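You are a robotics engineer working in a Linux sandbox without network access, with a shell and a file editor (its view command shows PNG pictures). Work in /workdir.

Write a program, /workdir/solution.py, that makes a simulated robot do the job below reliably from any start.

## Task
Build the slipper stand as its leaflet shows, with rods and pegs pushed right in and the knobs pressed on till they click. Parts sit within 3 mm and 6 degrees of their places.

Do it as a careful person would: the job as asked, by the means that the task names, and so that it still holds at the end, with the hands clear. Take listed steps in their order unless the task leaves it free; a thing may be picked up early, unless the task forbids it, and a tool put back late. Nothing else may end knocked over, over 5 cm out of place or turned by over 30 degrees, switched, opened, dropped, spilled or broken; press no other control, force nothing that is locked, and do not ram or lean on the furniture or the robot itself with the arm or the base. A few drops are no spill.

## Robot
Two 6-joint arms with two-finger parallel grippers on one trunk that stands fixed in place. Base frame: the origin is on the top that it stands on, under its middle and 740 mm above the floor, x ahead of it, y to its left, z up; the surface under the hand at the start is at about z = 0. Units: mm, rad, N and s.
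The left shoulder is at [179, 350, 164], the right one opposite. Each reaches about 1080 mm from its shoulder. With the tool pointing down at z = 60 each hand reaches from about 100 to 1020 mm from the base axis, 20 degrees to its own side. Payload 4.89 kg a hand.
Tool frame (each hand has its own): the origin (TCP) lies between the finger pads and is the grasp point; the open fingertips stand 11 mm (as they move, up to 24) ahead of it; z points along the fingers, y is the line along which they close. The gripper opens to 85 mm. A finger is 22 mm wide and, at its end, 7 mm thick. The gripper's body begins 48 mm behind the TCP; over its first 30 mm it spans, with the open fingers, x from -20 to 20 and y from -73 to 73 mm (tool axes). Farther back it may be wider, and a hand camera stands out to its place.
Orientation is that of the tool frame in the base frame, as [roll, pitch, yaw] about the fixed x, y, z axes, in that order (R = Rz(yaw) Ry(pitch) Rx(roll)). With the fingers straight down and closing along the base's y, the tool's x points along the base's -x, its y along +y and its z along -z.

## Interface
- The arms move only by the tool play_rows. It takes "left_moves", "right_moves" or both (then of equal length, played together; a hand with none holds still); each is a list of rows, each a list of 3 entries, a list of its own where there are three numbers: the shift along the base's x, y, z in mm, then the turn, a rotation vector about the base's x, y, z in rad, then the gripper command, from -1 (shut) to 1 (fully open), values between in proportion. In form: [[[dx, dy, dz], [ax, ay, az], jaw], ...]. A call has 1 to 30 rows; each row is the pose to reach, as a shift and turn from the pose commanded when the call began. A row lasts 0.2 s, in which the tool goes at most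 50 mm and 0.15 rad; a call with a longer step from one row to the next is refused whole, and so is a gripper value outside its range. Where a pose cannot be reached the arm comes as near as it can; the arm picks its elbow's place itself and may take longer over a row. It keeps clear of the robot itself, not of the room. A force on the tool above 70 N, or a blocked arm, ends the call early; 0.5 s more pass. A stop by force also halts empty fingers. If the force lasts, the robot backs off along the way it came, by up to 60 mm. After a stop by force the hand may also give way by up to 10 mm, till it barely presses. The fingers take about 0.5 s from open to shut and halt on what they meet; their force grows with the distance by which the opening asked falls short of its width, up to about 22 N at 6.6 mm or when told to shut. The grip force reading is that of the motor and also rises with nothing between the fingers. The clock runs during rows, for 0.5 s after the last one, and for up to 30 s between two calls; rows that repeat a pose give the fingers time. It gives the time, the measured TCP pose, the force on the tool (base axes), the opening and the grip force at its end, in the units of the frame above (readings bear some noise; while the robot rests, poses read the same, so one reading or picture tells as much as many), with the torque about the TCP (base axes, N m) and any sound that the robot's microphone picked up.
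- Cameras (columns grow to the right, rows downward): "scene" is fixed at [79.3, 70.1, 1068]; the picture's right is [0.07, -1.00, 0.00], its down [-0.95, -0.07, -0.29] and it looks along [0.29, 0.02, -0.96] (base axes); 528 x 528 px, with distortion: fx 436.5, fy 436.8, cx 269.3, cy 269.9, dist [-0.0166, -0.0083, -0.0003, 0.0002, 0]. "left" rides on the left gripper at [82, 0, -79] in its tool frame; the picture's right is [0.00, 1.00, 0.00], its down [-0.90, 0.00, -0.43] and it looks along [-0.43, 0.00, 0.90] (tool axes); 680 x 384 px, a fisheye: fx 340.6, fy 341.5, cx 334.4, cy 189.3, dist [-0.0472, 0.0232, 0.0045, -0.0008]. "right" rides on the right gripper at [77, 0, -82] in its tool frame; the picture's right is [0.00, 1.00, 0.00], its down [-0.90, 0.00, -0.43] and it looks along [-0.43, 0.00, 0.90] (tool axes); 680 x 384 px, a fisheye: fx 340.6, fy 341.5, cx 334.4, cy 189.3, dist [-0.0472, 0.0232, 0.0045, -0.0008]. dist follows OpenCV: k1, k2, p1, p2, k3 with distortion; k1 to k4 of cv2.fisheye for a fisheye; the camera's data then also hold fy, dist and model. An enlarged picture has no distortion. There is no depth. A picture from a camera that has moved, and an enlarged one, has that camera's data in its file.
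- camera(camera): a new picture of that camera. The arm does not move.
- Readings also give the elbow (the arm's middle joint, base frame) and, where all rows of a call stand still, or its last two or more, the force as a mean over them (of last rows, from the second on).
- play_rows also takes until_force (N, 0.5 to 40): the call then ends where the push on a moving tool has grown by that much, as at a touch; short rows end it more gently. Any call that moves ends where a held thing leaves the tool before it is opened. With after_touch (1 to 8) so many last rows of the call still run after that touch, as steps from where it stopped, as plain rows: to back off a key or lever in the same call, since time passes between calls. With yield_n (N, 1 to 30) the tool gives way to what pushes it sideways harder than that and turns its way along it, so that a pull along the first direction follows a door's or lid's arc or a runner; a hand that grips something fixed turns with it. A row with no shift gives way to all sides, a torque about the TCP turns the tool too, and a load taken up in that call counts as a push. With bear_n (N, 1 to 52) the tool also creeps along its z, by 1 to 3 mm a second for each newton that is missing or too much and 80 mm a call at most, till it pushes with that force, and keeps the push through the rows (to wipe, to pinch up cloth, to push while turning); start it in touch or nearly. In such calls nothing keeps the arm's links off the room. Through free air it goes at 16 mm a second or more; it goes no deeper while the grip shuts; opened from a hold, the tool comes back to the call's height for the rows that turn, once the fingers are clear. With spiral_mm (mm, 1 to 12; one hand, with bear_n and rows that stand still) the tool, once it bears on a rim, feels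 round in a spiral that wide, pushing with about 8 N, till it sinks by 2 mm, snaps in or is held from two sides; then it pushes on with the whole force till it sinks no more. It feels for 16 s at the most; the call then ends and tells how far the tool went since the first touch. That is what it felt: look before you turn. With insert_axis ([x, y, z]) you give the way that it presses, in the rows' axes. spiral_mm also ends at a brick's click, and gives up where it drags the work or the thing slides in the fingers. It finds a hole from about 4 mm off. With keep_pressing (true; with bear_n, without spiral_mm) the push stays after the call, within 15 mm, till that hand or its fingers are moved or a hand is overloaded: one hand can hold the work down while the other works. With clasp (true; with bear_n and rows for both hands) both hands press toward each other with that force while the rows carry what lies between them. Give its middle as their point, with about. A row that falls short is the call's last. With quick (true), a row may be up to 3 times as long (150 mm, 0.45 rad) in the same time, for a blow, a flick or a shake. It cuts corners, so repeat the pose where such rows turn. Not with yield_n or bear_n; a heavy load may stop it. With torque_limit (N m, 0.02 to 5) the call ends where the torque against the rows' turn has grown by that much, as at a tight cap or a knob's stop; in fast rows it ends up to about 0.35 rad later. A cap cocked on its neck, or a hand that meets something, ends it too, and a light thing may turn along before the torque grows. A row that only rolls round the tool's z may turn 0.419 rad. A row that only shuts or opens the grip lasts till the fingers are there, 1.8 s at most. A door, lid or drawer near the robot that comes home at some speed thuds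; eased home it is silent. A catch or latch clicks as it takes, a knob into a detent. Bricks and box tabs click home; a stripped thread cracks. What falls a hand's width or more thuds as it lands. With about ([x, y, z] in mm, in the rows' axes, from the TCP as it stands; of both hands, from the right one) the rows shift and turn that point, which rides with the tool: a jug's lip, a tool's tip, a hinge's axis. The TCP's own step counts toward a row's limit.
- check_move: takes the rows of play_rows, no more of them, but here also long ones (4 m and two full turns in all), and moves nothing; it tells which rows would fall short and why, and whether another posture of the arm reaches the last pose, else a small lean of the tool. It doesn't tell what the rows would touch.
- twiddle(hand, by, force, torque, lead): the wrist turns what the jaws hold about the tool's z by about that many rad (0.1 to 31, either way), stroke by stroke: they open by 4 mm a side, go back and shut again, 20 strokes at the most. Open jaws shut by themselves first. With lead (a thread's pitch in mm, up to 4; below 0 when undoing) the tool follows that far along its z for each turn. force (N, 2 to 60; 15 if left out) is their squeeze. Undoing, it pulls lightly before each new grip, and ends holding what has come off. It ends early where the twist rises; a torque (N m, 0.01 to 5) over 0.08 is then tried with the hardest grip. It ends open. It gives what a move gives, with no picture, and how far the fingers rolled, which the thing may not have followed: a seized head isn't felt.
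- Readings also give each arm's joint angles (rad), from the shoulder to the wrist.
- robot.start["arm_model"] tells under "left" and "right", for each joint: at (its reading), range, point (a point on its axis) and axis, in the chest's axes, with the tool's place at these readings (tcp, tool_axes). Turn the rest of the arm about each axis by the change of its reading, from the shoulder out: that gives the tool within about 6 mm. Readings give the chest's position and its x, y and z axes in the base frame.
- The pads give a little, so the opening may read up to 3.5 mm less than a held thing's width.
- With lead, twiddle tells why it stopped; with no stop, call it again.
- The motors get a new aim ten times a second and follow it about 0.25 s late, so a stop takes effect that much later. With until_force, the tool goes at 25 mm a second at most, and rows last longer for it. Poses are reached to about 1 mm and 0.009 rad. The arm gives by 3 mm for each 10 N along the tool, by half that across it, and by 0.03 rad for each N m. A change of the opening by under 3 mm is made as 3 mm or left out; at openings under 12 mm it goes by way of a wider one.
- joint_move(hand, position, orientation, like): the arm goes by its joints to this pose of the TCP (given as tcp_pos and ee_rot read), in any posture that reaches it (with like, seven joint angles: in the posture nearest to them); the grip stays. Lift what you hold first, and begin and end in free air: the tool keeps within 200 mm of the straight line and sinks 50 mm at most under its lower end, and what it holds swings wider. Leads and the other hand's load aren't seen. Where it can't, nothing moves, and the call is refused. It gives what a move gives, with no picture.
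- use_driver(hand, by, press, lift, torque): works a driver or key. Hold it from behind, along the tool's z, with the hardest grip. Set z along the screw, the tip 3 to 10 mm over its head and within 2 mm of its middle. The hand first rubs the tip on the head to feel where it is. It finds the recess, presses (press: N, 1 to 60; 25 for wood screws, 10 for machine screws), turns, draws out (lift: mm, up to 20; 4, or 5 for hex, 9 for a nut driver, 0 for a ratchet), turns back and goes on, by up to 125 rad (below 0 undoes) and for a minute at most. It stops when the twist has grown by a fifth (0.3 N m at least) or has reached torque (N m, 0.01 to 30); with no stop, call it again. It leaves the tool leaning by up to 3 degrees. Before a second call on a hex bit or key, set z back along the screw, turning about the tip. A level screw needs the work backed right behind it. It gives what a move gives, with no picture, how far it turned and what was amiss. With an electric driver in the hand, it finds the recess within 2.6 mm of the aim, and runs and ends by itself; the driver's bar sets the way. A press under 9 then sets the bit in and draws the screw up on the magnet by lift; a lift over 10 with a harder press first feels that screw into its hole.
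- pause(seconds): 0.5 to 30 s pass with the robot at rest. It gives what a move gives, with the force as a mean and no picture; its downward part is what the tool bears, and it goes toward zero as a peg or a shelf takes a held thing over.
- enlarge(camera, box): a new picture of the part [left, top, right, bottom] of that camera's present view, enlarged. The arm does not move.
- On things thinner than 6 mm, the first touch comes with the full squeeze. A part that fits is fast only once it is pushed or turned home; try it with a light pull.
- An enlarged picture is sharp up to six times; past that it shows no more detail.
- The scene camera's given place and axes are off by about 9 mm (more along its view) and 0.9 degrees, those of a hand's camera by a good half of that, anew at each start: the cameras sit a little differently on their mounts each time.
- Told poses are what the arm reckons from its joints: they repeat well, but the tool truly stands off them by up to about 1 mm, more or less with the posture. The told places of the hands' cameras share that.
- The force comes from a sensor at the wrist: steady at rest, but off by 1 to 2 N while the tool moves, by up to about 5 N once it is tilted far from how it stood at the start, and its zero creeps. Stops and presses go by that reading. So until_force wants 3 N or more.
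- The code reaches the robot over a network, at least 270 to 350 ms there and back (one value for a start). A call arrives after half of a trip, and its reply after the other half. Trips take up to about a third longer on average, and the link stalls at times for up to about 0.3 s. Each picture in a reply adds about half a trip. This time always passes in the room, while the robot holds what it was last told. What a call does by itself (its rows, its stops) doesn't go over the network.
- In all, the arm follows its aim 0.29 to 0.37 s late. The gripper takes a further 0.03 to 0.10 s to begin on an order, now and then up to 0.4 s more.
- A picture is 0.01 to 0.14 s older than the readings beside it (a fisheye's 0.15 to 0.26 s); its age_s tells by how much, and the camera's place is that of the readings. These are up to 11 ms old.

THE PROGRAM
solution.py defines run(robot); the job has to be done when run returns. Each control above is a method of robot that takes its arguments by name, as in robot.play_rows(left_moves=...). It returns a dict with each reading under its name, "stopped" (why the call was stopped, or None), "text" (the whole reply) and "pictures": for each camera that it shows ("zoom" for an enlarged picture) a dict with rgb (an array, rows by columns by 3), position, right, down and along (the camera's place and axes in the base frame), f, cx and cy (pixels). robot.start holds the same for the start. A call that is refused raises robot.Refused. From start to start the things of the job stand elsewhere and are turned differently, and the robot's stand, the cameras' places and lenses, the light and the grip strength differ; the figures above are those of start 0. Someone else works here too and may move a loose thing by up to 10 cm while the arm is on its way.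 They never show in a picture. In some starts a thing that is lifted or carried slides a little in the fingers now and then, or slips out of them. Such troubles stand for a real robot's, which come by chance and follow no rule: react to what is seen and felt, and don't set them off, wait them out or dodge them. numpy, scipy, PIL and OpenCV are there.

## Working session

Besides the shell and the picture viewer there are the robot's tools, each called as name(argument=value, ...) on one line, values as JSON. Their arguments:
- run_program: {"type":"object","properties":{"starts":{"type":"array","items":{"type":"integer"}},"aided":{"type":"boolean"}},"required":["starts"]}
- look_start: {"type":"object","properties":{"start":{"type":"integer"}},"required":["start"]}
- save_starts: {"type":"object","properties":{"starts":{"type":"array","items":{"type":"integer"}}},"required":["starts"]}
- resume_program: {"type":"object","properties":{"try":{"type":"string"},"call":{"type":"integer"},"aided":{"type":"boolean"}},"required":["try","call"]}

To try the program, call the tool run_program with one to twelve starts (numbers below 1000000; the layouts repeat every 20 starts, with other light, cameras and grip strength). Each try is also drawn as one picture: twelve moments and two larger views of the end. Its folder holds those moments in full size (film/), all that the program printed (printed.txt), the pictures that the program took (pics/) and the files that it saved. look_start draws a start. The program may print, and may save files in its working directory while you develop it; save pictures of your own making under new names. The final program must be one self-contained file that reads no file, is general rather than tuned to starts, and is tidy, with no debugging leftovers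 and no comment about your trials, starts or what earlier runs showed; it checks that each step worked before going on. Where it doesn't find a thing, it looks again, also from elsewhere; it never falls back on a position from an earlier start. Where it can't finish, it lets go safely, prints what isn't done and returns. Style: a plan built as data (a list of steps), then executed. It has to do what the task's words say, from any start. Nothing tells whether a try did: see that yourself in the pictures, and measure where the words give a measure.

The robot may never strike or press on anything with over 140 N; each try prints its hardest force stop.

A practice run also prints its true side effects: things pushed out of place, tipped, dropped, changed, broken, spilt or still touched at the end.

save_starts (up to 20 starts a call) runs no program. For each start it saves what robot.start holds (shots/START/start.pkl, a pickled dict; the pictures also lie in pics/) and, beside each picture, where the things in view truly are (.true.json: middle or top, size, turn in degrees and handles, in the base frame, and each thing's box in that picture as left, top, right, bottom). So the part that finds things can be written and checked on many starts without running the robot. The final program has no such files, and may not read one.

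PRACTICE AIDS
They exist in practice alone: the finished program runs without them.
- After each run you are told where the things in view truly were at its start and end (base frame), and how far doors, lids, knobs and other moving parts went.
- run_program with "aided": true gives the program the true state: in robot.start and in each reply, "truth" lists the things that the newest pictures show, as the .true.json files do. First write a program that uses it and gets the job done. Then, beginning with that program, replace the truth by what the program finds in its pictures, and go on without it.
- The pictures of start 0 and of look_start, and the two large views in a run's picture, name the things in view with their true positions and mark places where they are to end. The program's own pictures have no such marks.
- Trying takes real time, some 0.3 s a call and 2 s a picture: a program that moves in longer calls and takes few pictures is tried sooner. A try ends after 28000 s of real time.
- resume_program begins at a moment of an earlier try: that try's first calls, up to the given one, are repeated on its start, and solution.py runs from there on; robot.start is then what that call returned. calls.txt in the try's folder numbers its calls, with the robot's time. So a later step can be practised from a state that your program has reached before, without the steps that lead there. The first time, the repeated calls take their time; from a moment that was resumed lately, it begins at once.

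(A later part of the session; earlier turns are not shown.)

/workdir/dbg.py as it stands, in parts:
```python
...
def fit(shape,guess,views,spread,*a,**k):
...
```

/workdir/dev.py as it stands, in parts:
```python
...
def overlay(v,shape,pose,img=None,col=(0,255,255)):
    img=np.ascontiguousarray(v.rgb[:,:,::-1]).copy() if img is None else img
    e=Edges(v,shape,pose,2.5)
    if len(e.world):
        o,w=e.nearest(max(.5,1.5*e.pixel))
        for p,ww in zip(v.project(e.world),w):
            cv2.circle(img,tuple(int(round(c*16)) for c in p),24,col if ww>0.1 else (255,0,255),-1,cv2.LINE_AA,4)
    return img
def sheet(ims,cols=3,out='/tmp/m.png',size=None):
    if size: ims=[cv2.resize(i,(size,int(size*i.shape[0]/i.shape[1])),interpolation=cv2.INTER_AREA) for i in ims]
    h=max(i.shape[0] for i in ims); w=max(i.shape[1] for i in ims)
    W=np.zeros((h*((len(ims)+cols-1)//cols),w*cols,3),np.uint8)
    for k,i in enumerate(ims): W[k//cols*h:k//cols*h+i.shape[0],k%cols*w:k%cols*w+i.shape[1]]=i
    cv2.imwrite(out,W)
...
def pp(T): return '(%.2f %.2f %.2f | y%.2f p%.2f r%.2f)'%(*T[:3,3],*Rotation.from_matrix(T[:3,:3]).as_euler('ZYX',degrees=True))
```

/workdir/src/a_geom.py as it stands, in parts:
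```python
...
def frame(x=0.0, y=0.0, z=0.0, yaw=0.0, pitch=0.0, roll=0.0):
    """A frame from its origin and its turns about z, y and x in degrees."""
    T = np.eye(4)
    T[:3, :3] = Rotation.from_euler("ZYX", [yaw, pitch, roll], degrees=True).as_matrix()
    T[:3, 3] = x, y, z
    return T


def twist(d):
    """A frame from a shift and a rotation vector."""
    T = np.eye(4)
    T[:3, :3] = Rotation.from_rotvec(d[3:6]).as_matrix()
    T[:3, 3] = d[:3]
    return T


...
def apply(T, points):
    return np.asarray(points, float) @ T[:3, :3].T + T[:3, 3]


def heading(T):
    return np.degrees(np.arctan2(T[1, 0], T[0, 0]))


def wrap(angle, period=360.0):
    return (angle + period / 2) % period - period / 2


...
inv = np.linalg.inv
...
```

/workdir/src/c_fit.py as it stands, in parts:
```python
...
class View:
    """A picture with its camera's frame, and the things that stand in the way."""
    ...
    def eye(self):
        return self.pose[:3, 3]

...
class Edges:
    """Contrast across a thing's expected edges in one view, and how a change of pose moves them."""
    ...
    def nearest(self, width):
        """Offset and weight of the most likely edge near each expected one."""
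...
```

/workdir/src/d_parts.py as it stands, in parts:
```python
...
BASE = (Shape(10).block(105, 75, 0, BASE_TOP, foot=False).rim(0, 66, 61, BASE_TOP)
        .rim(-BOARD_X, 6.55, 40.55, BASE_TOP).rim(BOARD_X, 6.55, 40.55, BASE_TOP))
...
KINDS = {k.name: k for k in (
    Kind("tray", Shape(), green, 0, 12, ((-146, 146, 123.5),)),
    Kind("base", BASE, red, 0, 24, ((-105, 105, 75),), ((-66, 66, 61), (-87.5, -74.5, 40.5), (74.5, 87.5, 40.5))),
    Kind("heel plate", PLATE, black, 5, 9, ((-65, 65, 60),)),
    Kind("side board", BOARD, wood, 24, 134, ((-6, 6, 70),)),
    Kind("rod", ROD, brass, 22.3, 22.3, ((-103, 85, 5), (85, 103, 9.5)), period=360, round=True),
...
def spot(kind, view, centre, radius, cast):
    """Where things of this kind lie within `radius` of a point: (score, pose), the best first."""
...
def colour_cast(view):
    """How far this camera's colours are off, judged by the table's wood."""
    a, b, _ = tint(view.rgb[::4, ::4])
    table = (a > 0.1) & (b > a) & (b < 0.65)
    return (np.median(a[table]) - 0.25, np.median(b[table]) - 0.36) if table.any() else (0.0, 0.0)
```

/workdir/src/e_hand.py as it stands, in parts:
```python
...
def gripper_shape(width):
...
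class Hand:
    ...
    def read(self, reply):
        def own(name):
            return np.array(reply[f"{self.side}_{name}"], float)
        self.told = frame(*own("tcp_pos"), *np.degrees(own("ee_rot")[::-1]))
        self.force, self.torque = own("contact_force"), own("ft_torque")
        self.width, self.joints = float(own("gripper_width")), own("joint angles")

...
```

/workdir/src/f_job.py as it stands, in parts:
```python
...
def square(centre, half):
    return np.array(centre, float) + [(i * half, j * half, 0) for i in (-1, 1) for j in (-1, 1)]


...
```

```bash
cd /workdir; cat src/d_parts.py src/e_hand.py
```

```text
# ---------------------------------------------------------------- the kit
# The stand's frame lies under the middle of the base, x to the right and y to the back as seen
# from the label. Rods and pegs point along their -x; a knob's bore opens toward its +x.

BASE_TOP, RECESS_FLOOR, BOARD_X = 24.0, 19.0, 81.0
ROD_Y, ROD_Z, RAIL_Z, PEG_Z = 54.0, 116.0, 134.0, 152.8

BASE = (Shape(10).block(105, 75, 0, BASE_TOP, foot=False).rim(0, 66, 61, BASE_TOP)
        .rim(-BOARD_X, 6.55, 40.55, BASE_TOP).rim(BOARD_X, 6.55, 40.55, BASE_TOP))
PLATE = Shape(8).rim(0, 65, 60, 4).solid((-65, -60, 0), (65, 60, 4)).solid((-58, -6, 4), (58, 6, 30))
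BOARD = Shape(8).block(6, 70, 0, 110).block(6, 13, 110, 138, False, False).block(6, 40, -18, 0, top=False)
for face in (-6, 6):
    BOARD.ring(face, -ROD_Y, 92, 5.75).ring(face, ROD_Y, 92, 5.75).ring(face, 0, 128.8, 4.75)
ROD = Shape(6).tube(-99.5, 85, 5).tube(85, 101.5, 9.5).ring(85, 0, 0, 9.5).ring(-103, 0, 0, 2.5).ring(103, 0, 0, 8)
PEG = Shape(4).tube(-27, 10, 4).tube(10, 28.5, 7.5).ring(10, 0, 0, 7.5).ring(-30, 0, 0, 2).ring(30, 0, 0, 6)
KNOB = Shape(4).tube(-10.5, 12.5, 11).ring(12.5, 0, 0, 11).ring(12.5, 0, 0, 5.2).ring(-12.5, 0, 0, 9)
RAIL = (Shape(7).block(100, 22, 0, 14, foot=False).rim(0, 45.8, 2.6, 14)
        .rim(-BOARD_X, 6.6, 13.6, 14).rim(BOARD_X, 6.6, 13.6, 14))
SIGN = Shape(5).block(45, 2, 0, 32)


def ramp(x, zero, one):
    return ((x - zero) / (one - zero)).clip(0, 1)


def tint(rgb, cast=(0.0, 0.0)):
    """Red over green and green over blue as logarithms, less the camera's cast, and lightness."""
    c = np.log(np.asarray(rgb, np.float32) + 8)
    return c[..., 0] - c[..., 1] - cast[0], c[..., 1] - c[..., 2] - cast[1], c.mean(-1)


def red(a, b, light):
    return ramp(a - b, 0.0, 0.12) * ramp(a, 0.1, 0.2)


def bright_red(a, b, light):
    return ramp(a - b, 0.25, 0.55)


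def brass(a, b, light):
    return ramp(b, 0.55, 0.8) * ramp(b - a, 0.25, 0.45)


def wood(a, b, light):
    return ramp(a, 0.04, 0.12) * ramp(b - a, 0.02, 0.12) * ramp(b, 0.9, 0.7)


def green(a, b, light):
    return ramp(a, -0.02, -0.08)


def black(a, b, light):
    return ramp(a, -0.08, -0.03) * ramp(np.maximum(a, b), 0.3, 0.2) * ramp(light, 0.1, -0.15)


def white(a, b, light):
    return ramp(a, -0.08, -0.03) * ramp(np.maximum(a, b), 0.36, 0.26) * ramp(light, -0.1, 0.25)


@dataclass(frozen=True)
class Kind:
    """A kind of thing as it lies ready."""
    name: str
    shape: Shape
    colour: Callable
    rest: float             # height of its frame
    level: float            # height at which its outline is seen from above
    outline: tuple          # rectangles (x from, x to, half width) that it fills
    holes: tuple = ()       # rectangles within them
    period: float = 180.0   # turn after which it looks the same
    round: bool = False


KINDS = {k.name: k for k in (
    Kind("tray", Shape(), green, 0, 12, ((-146, 146, 123.5),)),
    Kind("base", BASE, red, 0, 24, ((-105, 105, 75),), ((-66, 66, 61), (-87.5, -74.5, 40.5), (74.5, 87.5, 40.5))),
    Kind("heel plate", PLATE, black, 5, 9, ((-65, 65, 60),)),
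    Kind("side board", BOARD, wood, 24, 134, ((-6, 6, 70),)),
    Kind("rod", ROD, brass, 22.3, 22.3, ((-103, 85, 5), (85, 103, 9.5)), period=360, round=True),
    Kind("knob", KNOB, black, 22.3, 22.3, ((-12.5, 12.5, 11),), round=True),
    Kind("cross rail", RAIL, red, 13, 26, ((-100, 100, 22),), ((-87.5, -74.5, 13.6), (74.5, 87.5, 13.6))),
    Kind("peg", PEG, bright_red, 22.3, 22.3, ((-30, 10, 4), (10, 30, 7.5)), period=360, round=True),
    Kind("sign", SIGN, white, 6, 38, ((-45, 45, 2),)))}


def spot(kind, view, centre, radius, cast):
    """Where things of this kind lie within `radius` of a point: (score, pose), the best first."""
    size = max(max(abs(v) for v in r) for r in kind.outline)
    scale = 2.0 if size > 80 and not kind.round else 1.5
    n = int((radius + 1.3 * size) / scale)
    x, y = np.meshgrid(*[np.arange(-n, n + 1) * scale] * 2)
    ground = np.dstack([x + centre[0], y + centre[1], 0 * x + kind.level])
    uv = view.project(ground)
    blur = 0.4 * norm(uv[n, n + 1] - uv[n, n]) + 0.3
    rgb = view.sample(cv2.GaussianBlur(view.rgb.astype(np.float32), (0, 0), blur), uv)
    inside = ((uv > 0) & (uv < np.array(view.rgb.shape[1::-1]) - 1)).all(2)
    a, b, light = tint(rgb, cast)
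    colour = kind.colour(a, b, light - np.median(tint(view.rgb[::8, ::8])[2])) * inside
    layers = np.dstack([light, 1.5 * a, 1.5 * b, colour]).astype(np.float32)
    best, best_yaw = np.zeros(x.shape, np.float32), np.zeros(x.shape)

    def mean_over(image, x0, x1, y0, y1):
        """At each pixel, the mean over a rectangle that lies so from it."""
        box = cv2.blur(image, (max(1, round((x1 - x0) / scale)), max(1, round((y1 - y0) / scale))))
        return np.roll(box, (-round((y0 + y1) / 2 / scale), -round((x0 + x1) / 2 / scale)), (0, 1))

    for yaw in np.arange(0, kind.period, np.clip(np.degrees(1.6 * scale / size), 1.5, 8)):
        turn = cv2.getRotationMatrix2D((n, n), yaw, 1.0)
        turned = cv2.warpAffine(layers, turn, x.shape)
        dx, dy = (norm(cv2.Sobel(turned[..., :3], -1, *d, scale=0.25), axis=2) for d in ((1, 0), (0, 1)))
        across_x, across_y = ((p - q).clip(0) for p, q in ((dx, dy), (dy, dx)))
        across_x = cv2.dilate(across_x / (across_x + 0.06), np.ones((1, 3), np.uint8))
        across_y = cv2.dilate(across_y / (across_y + 0.06), np.ones((3, 1), np.uint8))
        sides = []
        for x0, x1, half in kind.outline + kind.holes:
            sides += [((x1 - x0) ** 0.5, mean_over(across_y, x0, x1, s, s)) for s in (-half, half)]
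            sides += [((2 * half) ** 0.5, mean_over(across_x, s, s, -half, half)) for s in (x0, x1)]
        edges = sum(w * m for w, m in sides) / sum(w for w, _ in sides)
        colour = np.ascontiguousarray(turned[..., 3])
        filled = sum(mean_over(colour, x0, x1, -half, half) for x0, x1, half in kind.outline) / len(kind.outline)
        if kind.colour is not wood:
            x0, x1, half = kind.outline[0][0] - 8, kind.outline[-1][1] + 8, kind.outline[-1][2] + 8
            filled *= 1 - 0.8 * (sum(mean_over(colour, x0, x1, s, s) for s in (-half, half))
                                 + sum(mean_over(colour, s, s, -half, half) for s in (x0, x1))) / 4
        score = cv2.warpAffine(edges * np.sqrt(filled.clip(0)), turn, x.shape, flags=cv2.WARP_INVERSE_MAP)
        best_yaw[score > best] = yaw
        best = np.maximum(best, score)
    best[np.hypot(x, y) > radius] = 0
    found = []
    for _ in range(4):
        i = np.unravel_index(best.argmax(), best.shape)
        found.append((float(best[i]), frame(*ground[i][:2], kind.rest, best_yaw[i])))
        local = apply(inv(found[-1][1]), ground)
        for x0, x1, half in kind.outline:
            best[(abs(local[..., 0] - (x0 + x1) / 2) < max(x1 - x0, 35)) & (abs(local[..., 1]) < half + 20)] = 0
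    return found


def colour_cast(view):
    """How far this camera's colours are off, judged by the table's wood."""
    a, b, _ = tint(view.rgb[::4, ::4])
    table = (a > 0.1) & (b > a) & (b < 0.65)
    return (np.median(a[table]) - 0.25, np.median(b[table]) - 0.36) if table.any() else (0.0, 0.0)


# ---------------------------------------------------------------- the hands

FINGERS_DOWN = np.diag([-1.0, 1.0, -1.0, 1.0])
CAMERA_AT = np.array([77.0, 0.0, -81.0])
CAMERA_PITCH = 25.5
FULL_OPEN = 85.0


class Trouble(Exception):
    """Something did not go as planned."""


def tool(x=0.0, y=0.0, z=0.0, yaw=0.0, tilt=0.0, roll=0.0):
    """A tool frame with the fingers down and the camera looking toward `yaw`."""
    return frame(x, y, z, yaw, tilt, roll) @ FINGERS_DOWN


def tool_yaw(T):
    return heading(frame(yaw=-90) @ T[:, [1, 0, 2, 3]])


def fingertip(width):
    """How far the fingertips stand ahead of the TCP at this opening."""
    return 57.15 * np.sqrt(1 - (width / 114.3 - 0.087) ** 2) - 34.0


def gripper_shape(width):
    shape, tip = Shape().solid((-40, -75, -200), (22, 75, -46)), fingertip(width)
    for side in (-1, 1):
        inner, outer = sorted([side * (width / 2 - 0.5), side * (width / 2 + 15)])
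        shape.solid((-12, inner, -48), (12, outer, tip + 1.5))
        inner, outer = sorted([side * max(width / 2 - 8, 4), side * 75])
        shape.solid((-20, inner, -48), (20, outer, tip - 36))
    return shape


class Hand:
    """One arm. Its frames are in the world: what the arm tells, with its calibrated errors removed."""

    def __init__(self, robot, side):
        self.robot, self.side = robot, side
        self.sign = 1 if side == "left" else -1
        self.axis = np.array(robot.start["arm_model"][side]["point"][0][:2])
        self.mount_error, self.shift_error, self.lean_error = np.eye(4), np.zeros(3), np.zeros(3)
        self.read(robot.start)
        self.aim, self.opening = self.told, FULL_OPEN
        self.sounds = ""

    def read(self, reply):
        def own(name):
            return np.array(reply[f"{self.side}_{name}"], float)
        self.told = frame(*own("tcp_pos"), *np.degrees(own("ee_rot")[::-1]))
        self.force, self.torque = own("contact_force"), own("ft_torque")
        self.width, self.joints = float(own("gripper_width")), own("joint angles")

    def to_world(self, told):
        T = shifted(told, self.shift_error)
        T[:3, :3] = Rotation.from_rotvec(self.lean_error).as_matrix() @ T[:3, :3]
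        return T

    def to_told(self, world):
        T = shifted(world, -self.shift_error)
        T[:3, :3] = Rotation.from_rotvec(-self.lean_error).as_matrix() @ T[:3, :3]
        return T

    @property
    def pose(self):
        return self.to_world(self.told)

    @property
    def goal(self):
        return self.to_world(self.aim)

    def wrist_turn(self, pose):
        """Where the last joint stands at this pose, in degrees, counted the way that yaw is."""
        x, y = pose[:2, 3] - 142 * pose[:2, 2] - self.axis
        pan = np.arctan2(y, x) + self.sign * np.arcsin(min(1.0, 133 / np.hypot(x, y)))
        return wrap(tool_yaw(pose) - np.degrees(pan))

    def line(self, start, end, step=45.0):
        """Frames along a straight move that turns the way in which the wrist has room."""
        turn = wrap(tool_yaw(end) - tool_yaw(start))
        turn += 360 * round((self.wrist_turn(end) - self.wrist_turn(start) - turn) / 360)
        rest = Rotation.from_matrix((inv(start) @ frame(yaw=-turn) @ end)[:3, :3]).as_rotvec()
        shift = end[:3, 3] - start[:3, 3]
        count = int(max(1, np.ceil(norm(shift) / step), np.ceil((abs(np.radians(turn)) + norm(rest)) / 0.14)))
        path = []
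        for k in np.arange(1, count + 1) / count:
            T = frame(yaw=k * turn) @ start @ twist(np.r_[0, 0, 0, k * rest])
            T[:3, 3] = start[:3, 3] + k * shift
            path.append(T)
        return path

    def rows(self, path):
        jaw = float(np.clip(2 * self.opening / FULL_OPEN - 1, -1, 1))
        told = [self.to_told(T) for T in path]
        return [[(T[:3, 3] - self.aim[:3, 3]).tolist(),
                 Rotation.from_matrix(T[:3, :3] @ self.aim[:3, :3].T).as_rotvec().tolist(), jaw] for T in told]

    def play(self, path, **options):
        """Run along the frames. Returns why the hand stopped short, or None."""
        for first in range(0, len(path), 20):
            part, start = path[first:first + 20], self.aim
            reply = self.robot.play_rows(**{f"{self.side}_moves": self.rows(part)}, **options)
            self.read(reply)
            self.reply = reply
            self.aim = self.to_told(part[-1])
            short = reply["stopped"] or ("out of reach" if "out of reach" in reply["text"] else None)
            if short and "until_force" in options:
                way = unit(self.aim[:3, 3] - start[:3, 3])
                self.aim = shifted(self.aim, way * (way @ (self.told[:3, 3] - self.aim[:3, 3])))
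            elif short or "bear_n" in options:
                self.aim = self.told
            if short:
                return short
        return None

    def move(self, *goals, step=45.0):
        """Go through free air by straight lines."""
        path = [self.goal]
        for goal in goals:
            path += self.line(path[-1], goal, step)
        short = self.play(path[1:])
        if short:
            raise Trouble(f"the {self.side} hand was stopped: {short}")

    def feel(self, shift, force, step=3.0):
        """Move by `shift` until the push has grown by `force`. Returns whether it met something."""
        return bool(self.play(self.line(self.goal, shifted(self.goal, shift), step), until_force=force))

    def set_opening(self, opening):
        self.opening = opening
        self.play([self.goal] * 3)

    def rest(self, seconds=0.5):
        self.read(self.robot.pause(seconds=seconds))

    def reaches(self, *goals):
        path = [self.goal]
        for goal in goals:
            path += self.line(path[-1], goal, 400)
        return "every row is in reach" in self.robot.check_move(
            **{f"{self.side}_moves": self.rows(path[1:][::-1][::len(path) // 30 + 1][::-1])})["text"]

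    def view_of(self, picture):
        view = View(picture, self.mount_error, [(gripper_shape(self.width), self.pose)])
        view.tcp = self.told
        view.pose = self.pose @ inv(self.told) @ view.pose
        return view

    def snap(self, points):
        """An enlarged picture of the part of the camera's view that holds these points."""
        lens = View(self.robot.start["pictures"][self.side], np.eye(4))
        start = frame(*self.robot.start[f"{self.side}_tcp_pos"], *np.degrees(self.robot.start[f"{self.side}_ee_rot"][::-1]))
        lens.pose = self.pose @ inv(start) @ lens.told @ self.mount_error
        uv, size = lens.project(points), np.array(lens.rgb.shape[1::-1])
        low, high = (uv.min(0) - 8).clip(0, size - 40), (uv.max(0) + 8).clip(40, size)
        box = [int(v) for v in np.r_[low, np.maximum(high, low + 40)]]
        return self.view_of(self.robot.enlarge(camera=self.side, box=box)["pictures"]["zoom"])


def vantage(target, distance, yaw, tilt=0.0, above=10.0):
    """The tool frame from which the camera sees a point `above` degrees above its axis."""
    T = tool(yaw=yaw, tilt=tilt)
    angle = np.radians(CAMERA_PITCH - above)
    sight = CAMERA_AT + distance * np.array([-np.sin(angle), 0, np.cos(angle)])
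    return shifted(T, np.array(target, float) - T[:3, :3] @ sight)
```

```bash
cd /workdir; cat src/f_job.py; cat t5.py; cat shots/0/*scene*.true.json 2>/dev/null | head -c 3000; ls shots/0 shots/0/pics
```

```text
# ---------------------------------------------------------------- the job

SAFE_Z = 260.0


def square(centre, half):
    return np.array(centre, float) + [(i * half, j * half, 0) for i in (-1, 1) for j in (-1, 1)]


def border(pose, half_x, half_y):
    """Points round a level rectangle."""
    return apply(pose, Shape(10).rim(0, half_x, half_y, 0).points)


class Job:
    def __init__(self, robot):
        self.robot = robot
        self.hands = {side: Hand(robot, side) for side in ("left", "right")}
        self.left, self.right = self.hands.values()
        self.cast, self.trays, self.seen = {}, {}, {}
        self.stand = None
        self.mounted = []

    # ------------------------------------------------------------ getting about

    def travel(self, hand, goal, height=SAFE_Z):
        """Up, across and down."""
        here = hand.goal
        z = max(height, min(here[2, 3], goal[2, 3]))
        hand.move(*[shifted(T, UP * (z - T[2, 3])) for T in (here, goal) if T[2, 3] < z - 1], goal)

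    def park(self, hand):
        y = self.trays[hand.side][1, 3] if hand.side in self.trays else hand.sign * 380
        goal = tool(380, hand.sign * max(abs(y), 330), 330)
        if norm(goal - hand.goal) > 5:
            self.travel(hand, goal, 330)

    def other(self, hand):
        return self.right if hand is self.left else self.left

    # ------------------------------------------------------------ finding things

    def overview(self, hand, x, y):
        self.travel(hand, vantage((x, y, 0), 520, 0, 14, 13), 330)
        view = hand.snap(square((x, y, 0), 195))
        self.cast.setdefault(hand.side, colour_cast(view))
        return view

    def survey(self):
        for hand in self.hands.values():
            self.park(hand)
        for hand in self.hands.values():
            centre = np.array([350, 55 + 315 * hand.sign])
            view = self.overview(hand, *centre)
            score, tray = spot(KINDS["tray"], view, centre, 200, self.cast[hand.side])[0]
            if score < 0.4:
                raise Trouble("a tray is not to be seen")
            self.trays[hand.side] = tray @ frame(yaw=180 * (tray[1, 0] > 0))
            for name in ("heel plate", "side board", "knob", "peg") if hand is self.left else ("rod", "cross rail", "peg", "sign"):
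                self.seen[hand.side, name] = [T for s, T in spot(KINDS[name], view, tray[:2, 3], 200, self.cast[hand.side]) if s > 0.55]
            self.park(hand)
        left, right = self.trays.values()
        across = right[:2, 3] - left[:2, 3]
        self.bay = frame(*(left[:2, 3] + right[:2, 3]) / 2, 0, (heading(left) + heading(right)) / 2)
        centre = apply(self.bay, (0, -60, 0))[:2]
        score, self.stand = spot(KINDS["base"], self.overview(self.right, *centre), centre, 200, self.cast["right"])[0]
        if score < 0.5:
            raise Trouble("the base is not to be seen")

    def calibrate(self, hand, first):
        """Learn where the hand's camera sits and how its arm errs, from views of the base."""
        facing = wrap(heading(self.stand) + 90, 180)
        sightings = []
        for yaw, tilt, distance in ((-75, 0, 310), (75, 0, 310), (0, 22, 330), (facing, -18, 290)):
            goal = vantage(apply(self.stand, (0, 0, BASE_TOP)), distance, yaw, tilt)
            hand.move(goal)
            view = hand.snap(apply(self.stand, BASE.corners * 1.15))
            _, rough = spot(KINDS["base"], view, self.stand[:2, 3], 40, self.cast[hand.side])[0]
            rough = rough @ frame(yaw=180 * round(wrap(heading(self.stand) - heading(rough)) / 180))
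            pose, share = fit(BASE, rough, [view], (2, 2, 6, 0.6, 0.6, 1))
            if share < 0.6:
                raise Trouble("the base is not to be seen")
            edges = Edges(view, BASE, pose, 3)
            sightings.append((view, edges, *edges.nearest(0.7)))

        def misses(p):
            hand.mount_error, hand.lean_error = twist(p[:6]), np.r_[p[6:8], 0]
            base, out = frame(*p[8:]), [p[6:8] * 20, [p[10] * 0.3]]
            for view, edges, offset, weight in sightings:
                camera = hand.to_world(view.tcp) @ inv(view.tcp) @ view.told @ hand.mount_error
                expected = apply(view.pose @ inv(camera) @ base, edges.points)
                out.append(np.sqrt(weight) * (((expected - edges.world) * edges.across).sum(1) - offset))
            return np.concatenate(out)

        hand.shift_error = np.zeros(3)
        solution = least_squares(misses, np.r_[np.zeros(8), self.stand[:2, 3], 0, heading(self.stand)],
                                 loss="soft_l1", f_scale=0.2, x_scale="jac")
        misses(solution.x)
        x, y, z, yaw = solution.x[8:]
        print("cal", hand.side, solution.x[:3], np.degrees(solution.x[3:8]), solution.x[8:], np.sqrt(np.mean(solution.fun ** 2)))
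        if first:
            self.stand = frame(x, y, 0, yaw)
        hand.shift_error = self.stand[:3, 3] - (x, y, z)
        view = sightings[-1][0]
        view.pose = hand.to_world(view.tcp) @ inv(view.tcp) @ view.told @ hand.mount_error
        return view

    def label_shows(self, view, pose):
        """Whether the long side at -y of this pose bears the brass label."""
        x, z = np.meshgrid(np.linspace(-28, 28, 29), np.linspace(8, 16, 5))
        a, b, _ = tint(view.sample(view.rgb, view.project(apply(pose, np.dstack([x, 0 * x - 75, z])))))
        a_side, b_side, _ = tint(view.sample(view.rgb, view.project(apply(pose, np.dstack([x / 2 + 75, 0 * x - 75, z])))))
        print("label", np.median(b - a) - np.median(b_side - a_side))
        return np.median(b - a) - np.median(b_side - a_side) > 0.3

    def sight_stand(self, hand, spread=3.0):
        """Look at the base from above and bring its pose up to date."""
        view = hand.snap(apply(self.stand, BASE.corners * 1.1))
        view.blockers += [(shape, self.stand @ seat) for shape, seat in self.mounted]
        pose, share = fit(BASE, self.stand, [view], (spread, spread, 0.3, 0.03, 0.03, spread / 2))
        print("stand", pp(pose), share)
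        if share < 0.6:
            raise Trouble("the base is not where it was")
        self.stand = frame(*pose[:2, 3], 0, heading(pose))
        return view

    # ------------------------------------------------------------ step 1: the base

    def base_route(self, place):
        """Poses through which the base slides to its place: to the freest spot, round, and on."""
        things = np.vstack([border(T, 148, 125) for T in self.trays.values()]
                           + [border(T, 100, 22) for T in self.seen["right", "cross rail"]]
                           + [border(self.bay @ frame(0, 225), 220, 100), border(frame(), 60, 60)])
        turn = wrap(heading(place) - heading(self.stand))

        def route(pivot):
            a, b = self.stand[:2, 3], place[:2, 3]
            return ([frame(*(a + k * (pivot - a)), 0, heading(self.stand)) for k in np.linspace(0.2, 1, 5)]
                    + [frame(*pivot, 0, heading(self.stand) + k * turn) for k in np.linspace(0, 1, 25)]
                    + [frame(*(pivot + k * (b - pivot)), 0, heading(place)) for k in np.linspace(0.2, 1, 5)])

        def room(pivot):
            gaps = [norm((abs(apply(inv(T), things)[:, :2]) - (105, 75)).clip(0), axis=1).min() for T in route(pivot)]
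            return np.minimum(gaps[4:], 25).min() + 0.1 * np.minimum(gaps, 25).mean() - 0.01 * norm(pivot - place[:2, 3])

        pivot = max((apply(self.bay, (x, y, 0))[:2] for x in range(-40, 41, 10) for y in range(-120, 21, 10)), key=room)
        print("pivot", pivot, room(pivot), turn)
        return [frame(*pivot, 0, heading(self.stand) + k * turn) for k in np.linspace(0, 1, int(abs(turn) / 6) + 2)] + [place]

    def place_base(self, step):
        hand = self.right
        view = self.calibrate(hand, True)
        self.stand = self.stand @ frame(yaw=180 * (apply(inv(self.stand), view.eye)[1] > 0))
        self.stand = self.stand @ frame(yaw=180 * (not self.label_shows(view, self.stand)))
        place = self.bay @ frame(0, 15)
        route = self.base_route(place)
        turn = wrap(heading(place) - heading(self.stand))
        options = []
        for end, yaw in itertools.product((1, -1), (90, -90)):
            grip = tool(end * 96.3, 0, 14 + fingertip(17.5), yaw)
            turns = np.array([hand.wrist_turn(T @ grip) for T in [self.stand] + route])
            if abs(np.diff(turns)).max() < 90 and abs(turns).max() < 165:
                nearest = min(norm((T @ grip)[:2, 3]) for T in [self.stand] + route)
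                options.append((min(nearest, 250) - 0.3 * abs(turns).max(), end, yaw, grip))
        for _, _, _, grip in sorted(options, reverse=True):
            if hand.reaches(shifted(self.stand @ grip, 60 * UP), self.stand @ grip, *[T @ grip for T in route[::4] + [place]]):
                break
        else:
            raise Trouble("no grip on the base is in reach")
        hand.opening = 23
        hand.move(shifted(self.stand @ grip, 130 * UP))
        self.sight_stand(hand)
        hand.move(shifted(self.stand @ grip, 16 * UP))
        if hand.feel(-16 * UP, 6):
            raise Trouble("the finger missed the base's slot")
        hand.set_opening(0)
        hand.move(*[T @ grip for T in route], step=15)
        hand.set_opening(23)
        self.stand = place
        hand.move(shifted(hand.goal, 60 * UP))
        hand.opening = FULL_OPEN
        hand.move(vantage(apply(self.stand, (0, 0, BASE_TOP)), 290, heading(self.stand) + 90, -18))
        view = self.sight_stand(hand, 5)
        if not self.label_shows(view, self.stand):
            raise Trouble("the label is not in front")
        self.park(hand)
        self.travel(self.left, vantage(apply(self.stand, (0, 0, BASE_TOP)), 310, -75, 0))
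        self.calibrate(self.left, False)


exec(open('/workdir/dev.py').read())
import json
def truth(s):
    th={}
    for c in ['scene','left','right']:
        for t in json.load(open(f'/workdir/shots/{s%20}/pics/000_{c}.true.json'))['things']:
            th[(t['name'],tuple(t['centre']))]=t
    return list(th.values())
if __name__=='__main__':
  for s in (1,14,8):
    d=pickle.load(open(f'runs/007_start{s}/survey.pkl','rb'))
    for k in [('left','tray'),('left','mid'),('right','tray')]:
        v=View(d[k+('zoom',)][0],np.eye(4))
        im=np.log(v.rgb.astype(np.float32)+8); f=np.dstack([im[...,0]-im[...,1],im[...,1]-im[...,2],im.mean(2)]).reshape(-1,3)[::7]
        _,lab,c=cv2.kmeans(f*np.array([1,1,.35],np.float32),8,None,(3,30,.001),2,cv2.KMEANS_PP_CENTERS)
        n=np.bincount(lab.ravel()); print(s,k,' '.join('%d%%(%.2f,%.2f,%.1f)'%(100*n[i]/n.sum(),c[i,0],c[i,1],c[i,2]/.35) for i in np.argsort(-n)))
  # wall
  for s in (0,4,1,14,12):
    d=pickle.load(open(f'shots/{s}/start.pkl','rb'));v=View(d['pictures']['scene'],np.eye(4))
    px={0:[(73,146),(22,360),(500,172)],4:[(228,15),(5,190)],1:[(72,113),(45,220)],14:[(8,180)],12:[(332,150),(150,185)]}[s]
    for uv in px:
        r=v.pose[:3,:3]@np.r_[(np.array(uv)-v.centre)/v.f,1]; print(s,v.eye-r*v.eye[2]/r[2])
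shots/0:
pics
start.pkl

shots/0/pics:
000_left.json
000_left.png
000_left.true.json
000_right.json
000_right.png
000_right.true.json
000_scene.json
000_scene.png
000_scene.true.json
```

View /workdir/start0/pics/000_scene.png

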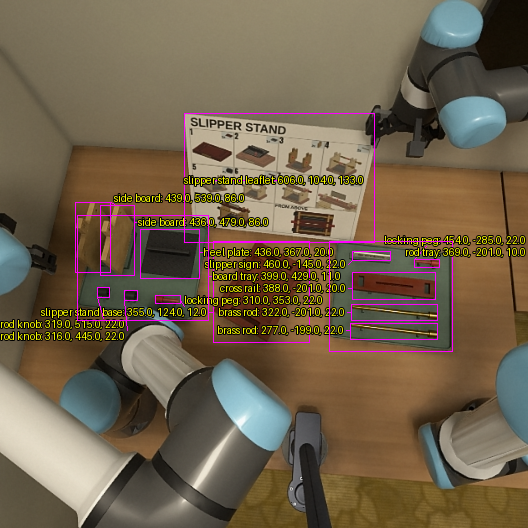

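```bash
cd /workdir; python -c "
import json
d=json.load(open('shots/0/pics/000_scene.true.json'))
for k,v in d.items():
    if k!='things': print(k,v)
for t in d['things']: print(t)
"; ls runs runs/009_start0; ls pics; cat runs/009_start0/printed.txt | grep -v '#' | head -40
```

```text
time_s 0.0
{'name': 'slipper stand base', 'centre': [355.0, 124.0, 12.0], 'size': [210.0, 150.0, 24.0], 'yaw': -25.0, 'tilt': 0, 'foot_top_z': [0.0, 24.0], 'box': [213, 241, 309, 342]}
{'name': 'heel plate', 'centre': [436.0, 367.0, 20.0], 'size': [130.0, 120.0, 30.0], 'yaw': -93.0, 'tilt': 0, 'foot_top_z': [5.0, 35.0], 'box': [140, 229, 199, 278]}
{'name': 'cross rail', 'centre': [388.0, -201.0, 20.0], 'size': [200.0, 44.0, 14.0], 'yaw': -93.0, 'tilt': 0, 'foot_top_z': [13.0, 27.0], 'box': [352, 272, 435, 299]}
{'name': 'slipper sign', 'centre': [460.0, -145.0, 22.0], 'size': [90.0, 4.0, 32.0], 'yaw': -93.0, 'tilt': 0, 'foot_top_z': [6.0, 38.0], 'box': [352, 251, 390, 260]}
{'name': 'side board', 'centre': [439.0, 539.0, 86.0], 'size': [12.0, 140.0, 160.0], 'yaw': -93.0, 'tilt': 0, 'foot_top_z': [6.0, 166.0], 'box': [75, 202, 110, 272]}
{'name': 'brass rod', 'centre': [277.0, -199.0, 22.0], 'size': [19.0, 19.0, 206.0], 'yaw': -3.0, 'tilt': 90, 'foot_top_z': [11.0, 33.0], 'box': [350, 323, 437, 339]}
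{'name': 'locking peg', 'centre': [310.0, 353.0, 22.0], 'size': [15.0, 15.0, 60.0], 'yaw': 178.0, 'tilt': 90, 'foot_top_z': [14.0, 30.0], 'box': [155, 295, 180, 303]}
{'name': 'side board', 'centre': [436.0, 479.0, 86.0], 'size': [12.0, 140.0, 160.0], 'yaw': -93.0, 'tilt': 0, 'foot_top_z': [6.0, 166.0], 'box': [100, 205, 134, 275]}
{'name': 'brass rod', 'centre': [322.0, -201.0, 22.0], 'size': [19.0, 19.0, 206.0], 'yaw': -3.0, 'tilt': 90, 'foot_top_z': [11.0, 33.0], 'box': [351, 304, 437, 320]}
{'name': 'locking peg', 'centre': [454.0, -285.0, 22.0], 'size': [15.0, 15.0, 60.0], 'yaw': -174.0, 'tilt': 90, 'foot_top_z': [15.0, 30.0], 'box': [414, 259, 439, 267]}
{'name': 'rod knob', 'centre': [319.0, 515.0, 22.0], 'size': [22.0, 22.0, 25.0], 'yaw': -2.0, 'tilt': 90, 'foot_top_z': [10.0, 34.0], 'box': [97, 287, 109, 297]}
{'name': 'rod knob', 'centre': [316.0, 445.0, 22.0], 'size': [22.0, 22.0, 25.0], 'yaw': -2.0, 'tilt': 90, 'foot_top_z': [10.0, 34.0], 'box': [124, 290, 137, 300]}
{'name': 'slipper stand leaflet', 'centre': [606.0, 104.0, 133.0], 'size': [420.0, 193.0, 265.0], 'yaw': -93.0, 'tilt': 0, 'foot_top_z': [0.0, 265.0], 'box': [184, 113, 374, 242]}
{'name': 'board tray', 'centre': [399.0, 429.0, 11.0], 'size': [295.0, 250.0, 22.0], 'yaw': -93.0, 'tilt': 0, 'foot_top_z': [0.0, 22.0], 'box': [77, 215, 208, 320]}
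{'name': 'rod tray', 'centre': [369.0, -201.0, 10.0], 'size': [295.0, 250.0, 21.0], 'yaw': -93.0, 'tilt': 0, 'foot_top_z': [0.0, 21.0], 'box': [329, 241, 452, 351]}
runs:
002_start0
003_start0
004_start0
005_start0
006_start14
007_start1
007_start14
007_start8
008_start0
009_start0

runs/009_start0:
cal.pkl
calls.txt
film
film.png
pics
printed.txt
solution.py
TOUCH right 0 0 0 (354.9 123.7 41.5|y154.5 p-0.1 r-179.8)
TOUCH right 0 0 68 (384.2 184.7 47.5|y154.5 p-0.1 r-180.0)
TOUCH right 0 0 -110 (307.8 24.6 23.7|y154.5 p-0.1 r-180.0)
TOUCH right 23 0 -110 (307.5 24.6 23.8|y154.5 p-0.1 r-180.0)
TOUCH right 44 0 -120 (303.3 15.5 21.9|y154.5 p-0.1 r-180.0)
TOUCH right 0 81 0 (428.5 89.0 42.1|y-115.8 p-0.3 r-180.0)
TOUCH right 20 96 0 (441.8 82.6 41.7|y-115.3 p-0.3 r179.9)
TOUCH right 24 96 0 (442.0 82.0 41.8|y-115.3 p-0.3 r179.9)
TOUCH left 0 0 0 (355.3 123.5 41.5|y154.3 p-0.2 r-179.9)
TOUCH left 0 0 68 (384.4 184.9 47.4|y154.3 p-0.2 r-179.9)
TOUCH left 0 0 -110 (307.7 24.1 23.3|y154.3 p-0.2 r-180.0)
TOUCH left 23 0 -110 (307.7 23.7 23.3|y154.3 p-0.2 r-180.0)
TOUCH left 44 0 -120 (303.5 15.2 21.4|y154.3 p-0.2 r-180.0)
TOUCH left 0 81 0 (427.9 88.6 41.6|y-115.5 p0.0 r-180.0)
TOUCH left 20 96 0 (442.3 81.6 37.9|y-115.4 p0.1 r-180.0)
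TOUCH left 24 96 0 (441.4 81.8 41.5|y-115.5 p0.0 r179.9)
```

```bash
cd /workdir; cat > t7.py <<'EOF'
exec(open('/workdir/dev.py').read())
d=pickle.load(open('runs/009_start0/cal.pkl','rb'))
S=frame(355,123.5,0,-25.5)
allv={}
for side in d:
    sight=[]
    for pic,told,j in d[side]:
        v=View(pic,np.eye(4),[(gripper_shape(85),told)]); v.tcp=told
        _,rough=spot(KINDS['base'],v,S[:2,3],40,colour_cast(v))[0]
        rough=rough@frame(yaw=180*round(wrap(heading(S)-heading(rough))/180))
        pose,share=fit(BASE,rough,[v],(2,2,6,.6,.6,1))
        e=Edges(v,BASE,pose,3)
        sight.append((v,e,*e.nearest(.7)))
        print(side,pp(pose),round(share,2),len(e.world))
    allv[side]=sight
pickle.dump(allv,open('/tmp/sight.pkl','wb'))
EOF
sed -i 's/^pickle.dump(allv.*$//' t7.py
cat >> t7.py <<'EOF'
def solve(sight,zw=0.3,lw=20,verbose=False,fz=False):
    def misses(p):
        M=twist(p[:6]); L=Rotation.from_rotvec(np.r_[p[6:8],0]).as_matrix()
        base=frame(*p[8:12]); out=[p[6:8]*lw,[p[10]*zw]]
        for v,e,o,w in sight:
            T=v.tcp.copy(); T[:3,:3]=L@T[:3,:3]
            cam=T@inv(v.tcp)@v.told@M
            ex=apply(v.pose@inv(cam)@base,e.points)
            out.append(np.sqrt(w)*(((ex-e.world)*e.across).sum(1)-o))
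        return np.concatenate(out) if not verbose else out
    vb=verbose; verbose=False
    s=least_squares(misses,np.r_[np.zeros(8),355,123.5,0,-25.5],loss='soft_l1',f_scale=.2,x_scale='jac')
    verbose=vb
    if vb: print('  per view rms',np.array([np.sqrt(np.mean(np.square(o))) for o in misses(s.x)[2:]]))
    return s
for side,sight in allv.items():
    for name,idx in [('all',range(16)),('4',[3,4,9,10]),('5,6,7,8',[5,6,7,8]),('0,1,2,3,4',[0,1,2,3,4]),('1,2,3,4,9,10',[1,2,3,4,9,10]),('3,4,0,14',[3,4,0,14]),('5-10',[5,6,7,8,9,10]),('11,12,9,15',[11,12,9,15]),('13,14,3,4',[13,14,3,4])]:
      for zw in (0.3,30):
        s=solve([sight[i] for i in idx],zw,verbose=name=='all' and zw==30)
        print(side,name,zw,s.x[:3],np.degrees(s.x[3:8]),s.x[8:],'%.2f'%np.sqrt(np.mean(s.fun**2)))
EOF
time python t7.py
```

```text
right (356.02 117.89 -10.03 | y-25.37 p0.07 r-0.63) 0.98 162
right (355.38 118.02 -8.27 | y-25.42 p0.16 r-0.49) 0.95 166
right (355.46 117.79 -11.27 | y-25.45 p0.08 r-0.85) 1.0 166
right (350.31 120.92 -9.59 | y-25.32 p0.62 r-0.08) 0.99 163
right (359.43 121.75 -9.69 | y-25.32 p-0.46 r-0.21) 0.99 166
right (359.37 123.12 -10.74 | y-25.43 p-0.66 r-0.16) 0.9 164
right (359.52 123.01 -9.19 | y-25.42 p-0.65 r-0.25) 0.99 164
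right (350.24 121.95 -8.61 | y-25.46 p0.81 r0.42) 1.0 164
right (350.41 121.92 -10.65 | y-25.40 p0.63 r0.11) 0.9 164
right (352.49 117.87 -8.71 | y-25.23 p0.24 r-0.69) 0.98 162
right (358.69 117.92 -9.24 | y-25.62 p0.07 r-0.83) 0.98 166
right (360.80 123.44 -9.39 | y-25.61 p-0.49 r-0.68) 0.99 166
right (352.52 116.96 -8.83 | y-25.60 p0.71 r-0.17) 0.95 166
right (355.05 117.06 -10.32 | y-25.41 p0.02 r-0.55) 1.0 164
right (356.03 118.73 -9.81 | y-25.37 p-0.01 r-0.61) 0.98 161
right (356.63 126.74 -9.53 | y-25.39 p-0.27 r0.27) 0.98 162
left (344.00 122.41 -10.96 | y-26.06 p0.17 r-0.41) 1.0 162
left (342.03 123.03 -10.03 | y-26.05 p0.40 r-0.02) 0.97 166
left (345.46 122.28 -11.86 | y-26.12 p0.25 r-0.54) 0.98 166
left (349.87 134.27 -10.91 | y-25.99 p0.45 r0.12) 0.99 162
left (353.74 113.55 -10.81 | y-26.06 p-0.19 r-0.41) 1.0 166
left (356.67 115.08 -11.54 | y-26.14 p-0.37 r-0.24) 0.92 164
left (356.52 112.77 -11.07 | y-26.10 p-0.26 r-0.30) 0.98 164
left (352.49 135.95 -10.75 | y-26.17 p0.57 r0.60) 1.0 164
left (352.59 133.76 -11.83 | y-26.06 p0.45 r0.34) 0.94 164
left (341.08 122.49 -5.78 | y-25.98 p0.23 r-0.60) 0.99 162
left (343.24 124.34 -10.86 | y-26.21 p-1.08 r-1.01) 0.46 166
left (350.61 112.72 -13.55 | y-26.22 p0.09 r0.50) 0.64 166
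left (347.79 132.37 -10.82 | y-26.05 p0.45 r0.33) 0.69 166
left (343.37 121.34 -11.49 | y-26.10 p0.26 r-0.29) 1.0 163
left (344.65 122.91 -10.97 | y-26.09 p0.19 r-0.33) 0.98 158
left (362.78 131.18 -10.88 | y-26.03 p0.12 r0.25) 1.0 162
right all 0.3 [ 1.87  1.25 -8.4 ] [-0.33  0.43  0.22  0.09 -0.05] [355.14 122.83  -1.28 -25.42] 0.18
  per view rms [0.26 0.11 0.16 0.23 0.14 0.14 0.14 0.2  0.14 0.36 0.12 0.2  0.22 0.22 0.11 0.13]
right all 30 [ 1.84  1.73 -8.89] [-0.29  0.44  0.23  0.08 -0.07] [355.19 122.81  -0.71 -25.41] 0.46
right 4 0.3 [ 2.19  0.86 -8.04] [-0.37  0.29  0.69 -0.01 -0.1 ] [355.36 122.53  -1.61 -25.87] 0.19
right 4 30 [ 1.24  6.12 -8.84] [ 0.44  0.57  0.17 -0.16 -0.44] [356.71 121.97  -0.02 -25.26] 0.25
right 5,6,7,8 0.3 [ 1.78  0.15 -9.7 ] [-0.63  0.45  0.2   0.02 -0.06] [355.12 122.54   0.06 -25.41] 0.12
right 5,6,7,8 30 [ 1.78  0.13 -9.64] [-0.63  0.45  0.2   0.02 -0.06] [355.12 122.54   0.   -25.41] 0.12
right 0,1,2,3,4 0.3 [ 0.78  2.14 -9.24] [-0.25  0.62  0.29 -0.01 -0.15] [355.51 122.52  -0.3  -25.39] 0.17
right 0,1,2,3,4 30 [ 0.78  2.27 -9.52] [-0.25  0.62  0.29 -0.01 -0.15] [355.51 122.52  -0.   -25.39] 0.17
right 1,2,3,4,9,10 0.3 [ 1.27  1.16 -8.19] [-0.33  0.55  0.25  0.07 -0.1 ] [355.3  122.83  -1.54 -25.39] 0.17
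right 1,2,3,4,9,10 30 [ 1.1   3.87 -9.06] [ 0.04  0.57  0.28  0.01 -0.29] [356.05 122.58  -0.21 -25.39] 0.30
right 3,4,0,14 0.3 [ 0.92  2.27 -9.1 ] [-0.22  0.57  0.44 -0.04 -0.12] [355.43 122.39  -0.37 -25.52] 0.18
right 3,4,0,14 30 [ 0.92  2.43 -9.43] [-0.22  0.57  0.44 -0.04 -0.13] [355.43 122.39  -0.   -25.53] 0.18
right 5-10 0.3 [ 1.65 -0.05 -8.  ] [-0.51  0.46  0.21  0.06 -0.08] [355.29 122.71  -1.78 -25.4 ] 0.16
right 5-10 30 [ 1.58  1.5  -8.8 ] [-0.32  0.48  0.21  0.05 -0.08] [355.31 122.65  -0.75 -25.39] 0.74
right 11,12,9,15 0.3 [ 4.24 -0.1  -8.06] [-0.5  -0.08  0.68  0.17 -0.15] [355.51 123.12  -1.76 -26.03] 0.16
right 11,12,9,15 30 [ 3.89  1.77 -8.69] [-0.24 -0.01  0.64  0.18 -0.2 ] [355.75 123.16  -0.93 -25.96] 1.10
right 13,14,3,4 0.3 [ 1.6   2.37 -9.37] [-0.24  0.36  0.85 -0.03 -0.07] [355.19 122.46  -0.08 -26.  ] 0.14
right 13,14,3,4 30 [ 1.6   2.4  -9.44] [-0.24  0.36  0.85 -0.03 -0.07] [355.19 122.46  -0.   -26.  ] 0.14
left all 0.3 [-0.32 11.77 -4.06] [-0.3   0.53 -0.52  0.03 -0.1 ] [354.98 124.49  -2.08 -25.39] 0.47
  per view rms [0.11 0.28 0.13 0.14 0.11 0.13 0.13 0.23 0.11 0.21 0.83 1.43 0.95 0.13 0.13 0.17]
left all 30 [-0.41 12.27 -4.81] [-0.27  0.54 -0.51 -0.   -0.12] [355.07 124.37  -1.23 -25.38] 0.88
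left 4 0.3 [ 0.13 11.02 -3.78] [-0.44  0.41 -0.37  0.06 -0.03] [354.69 124.75  -2.   -25.56] 0.39
left 4 30 [-0.5  15.91 -5.07] [ 0.3   0.74 -1.29 -0.12 -0.31] [355.89 124.02  -0.01 -24.54] 0.47
left 5,6,7,8 0.3 [ 0.06 11.13 -6.4 ] [-0.56  0.46 -0.49 -0.1  -0.08] [354.86 123.98  -0.   -25.48] 0.11
left 5,6,7,8 30 [ 0.06 11.13 -6.4 ] [-0.56  0.46 -0.49 -0.1  -0.08] [354.86 123.98  -0.   -25.48] 0.11
left 0,1,2,3,4 0.3 [-0.31 13.34 -5.82] [-0.19  0.55 -0.59  0.03 -0.2 ] [355.36 124.57  -0.03 -25.29] 0.15
left 0,1,2,3,4 30 [-0.31 13.35 -5.85] [-0.19  0.55 -0.59  0.03 -0.2 ] [355.36 124.57  -0.   -25.29] 0.15
left 1,2,3,4,9,10 0.3 [-0.14 12.3  -4.1 ] [-0.23  0.52 -0.63  0.09 -0.18] [355.29 124.83  -1.9  -25.28] 0.34
left 1,2,3,4,9,10 30 [-0.02 14.6  -5.2 ] [ 0.07  0.5  -0.61  0.05 -0.27] [355.67 124.67  -0.42 -25.28] 0.55
left 3,4,0,14 0.3 [ 0.12 12.57 -5.65] [-0.31  0.35 -0.06  0.01 -0.17] [355.3  124.47  -0.05 -25.85] 0.10
left 3,4,0,14 30 [ 0.12 12.59 -5.69] [-0.31  0.35 -0.06  0.01 -0.17] [355.3  124.47  -0.   -25.85] 0.10
left 5-10 0.3 [-0.07 10.46 -4.62] [-0.54  0.47 -0.49 -0.08 -0.08] [354.84 124.1   -1.85 -25.47] 0.36
left 5-10 30 [-0.08 12.26 -5.8 ] [-0.33  0.48 -0.48 -0.15 -0.08] [354.92 123.79  -0.37 -25.45] 0.54
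left 11,12,9,15 0.3 [ 5.11 12.18 -0.39] [-0.12 -0.83  1.02  0.73 -0.09] [354.52 127.16  -4.49 -27.12] 0.52
left 11,12,9,15 30 [ 1.97 15.81 -3.7 ] [ 0.34 -0.17  0.62 -0.19 -0.22] [355.43 123.66  -0.94 -26.65] 1.36
left 13,14,3,4 0.3 [-0.62 13.03 -5.59] [-0.22  0.63 -0.69 -0.04 -0.17] [355.33 124.21  -0.14 -25.17] 0.12
left 13,14,3,4 30 [-0.62 13.09 -5.71] [-0.22  0.63 -0.69 -0.04 -0.17] [355.33 124.21  -0.   -25.17] 0.12
real	0m14.978s
user	0m19.732s
sys	0m0.329s
```

```bash
cd /workdir; cat > t8.py <<'EOF'
exec(open('/workdir/dev.py').read())
d=pickle.load(open('runs/009_start0/cal.pkl','rb'))
S=frame(355,123.5,0,-25.5)
ims=[]
for side,i in [('left',10),('left',11),('left',12),('left',9),('right',9),('right',10)]:
        pic,told,j=d[side][i]
        v=View(pic,np.eye(4),[(gripper_shape(85),told)]); v.tcp=told
        _,rough=spot(KINDS['base'],v,S[:2,3],40,colour_cast(v))[0]
        rough=rough@frame(yaw=180*round(wrap(heading(S)-heading(rough))/180))
        pose,share=fit(BASE,rough,[v],(2,2,6,.6,.6,1))
        print(pp(rough),pp(pose),share)
        ims.append(overlay(v,BASE,pose))
sheet(ims,3,size=480)
EOF
python t8.py
```

```text
(333.00 125.50 0.00 | y-26.34 p0.00 r0.00) (343.24 124.34 -10.86 | y-26.21 p-1.08 r-1.01) 0.463855421686747
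(343.00 111.50 0.00 | y-26.34 p0.00 r0.00) (350.61 112.72 -13.55 | y-26.22 p0.09 r0.50) 0.6385542168674698
(339.00 139.50 0.00 | y-26.34 p0.00 r0.00) (347.79 132.37 -10.82 | y-26.05 p0.45 r0.33) 0.6867469879518072
(341.00 123.50 0.00 | y-26.34 p0.00 r0.00) (341.08 122.49 -5.78 | y-25.98 p0.23 r-0.60) 0.9938271604938271
(355.00 117.50 0.00 | y-24.59 p0.00 r0.00) (352.49 117.87 -8.71 | y-25.23 p0.24 r-0.69) 0.9814814814814815
(353.00 117.50 0.00 | y-26.34 p0.00 r0.00) (358.69 117.92 -9.24 | y-25.62 p0.07 r-0.83) 0.9819277108433735
```

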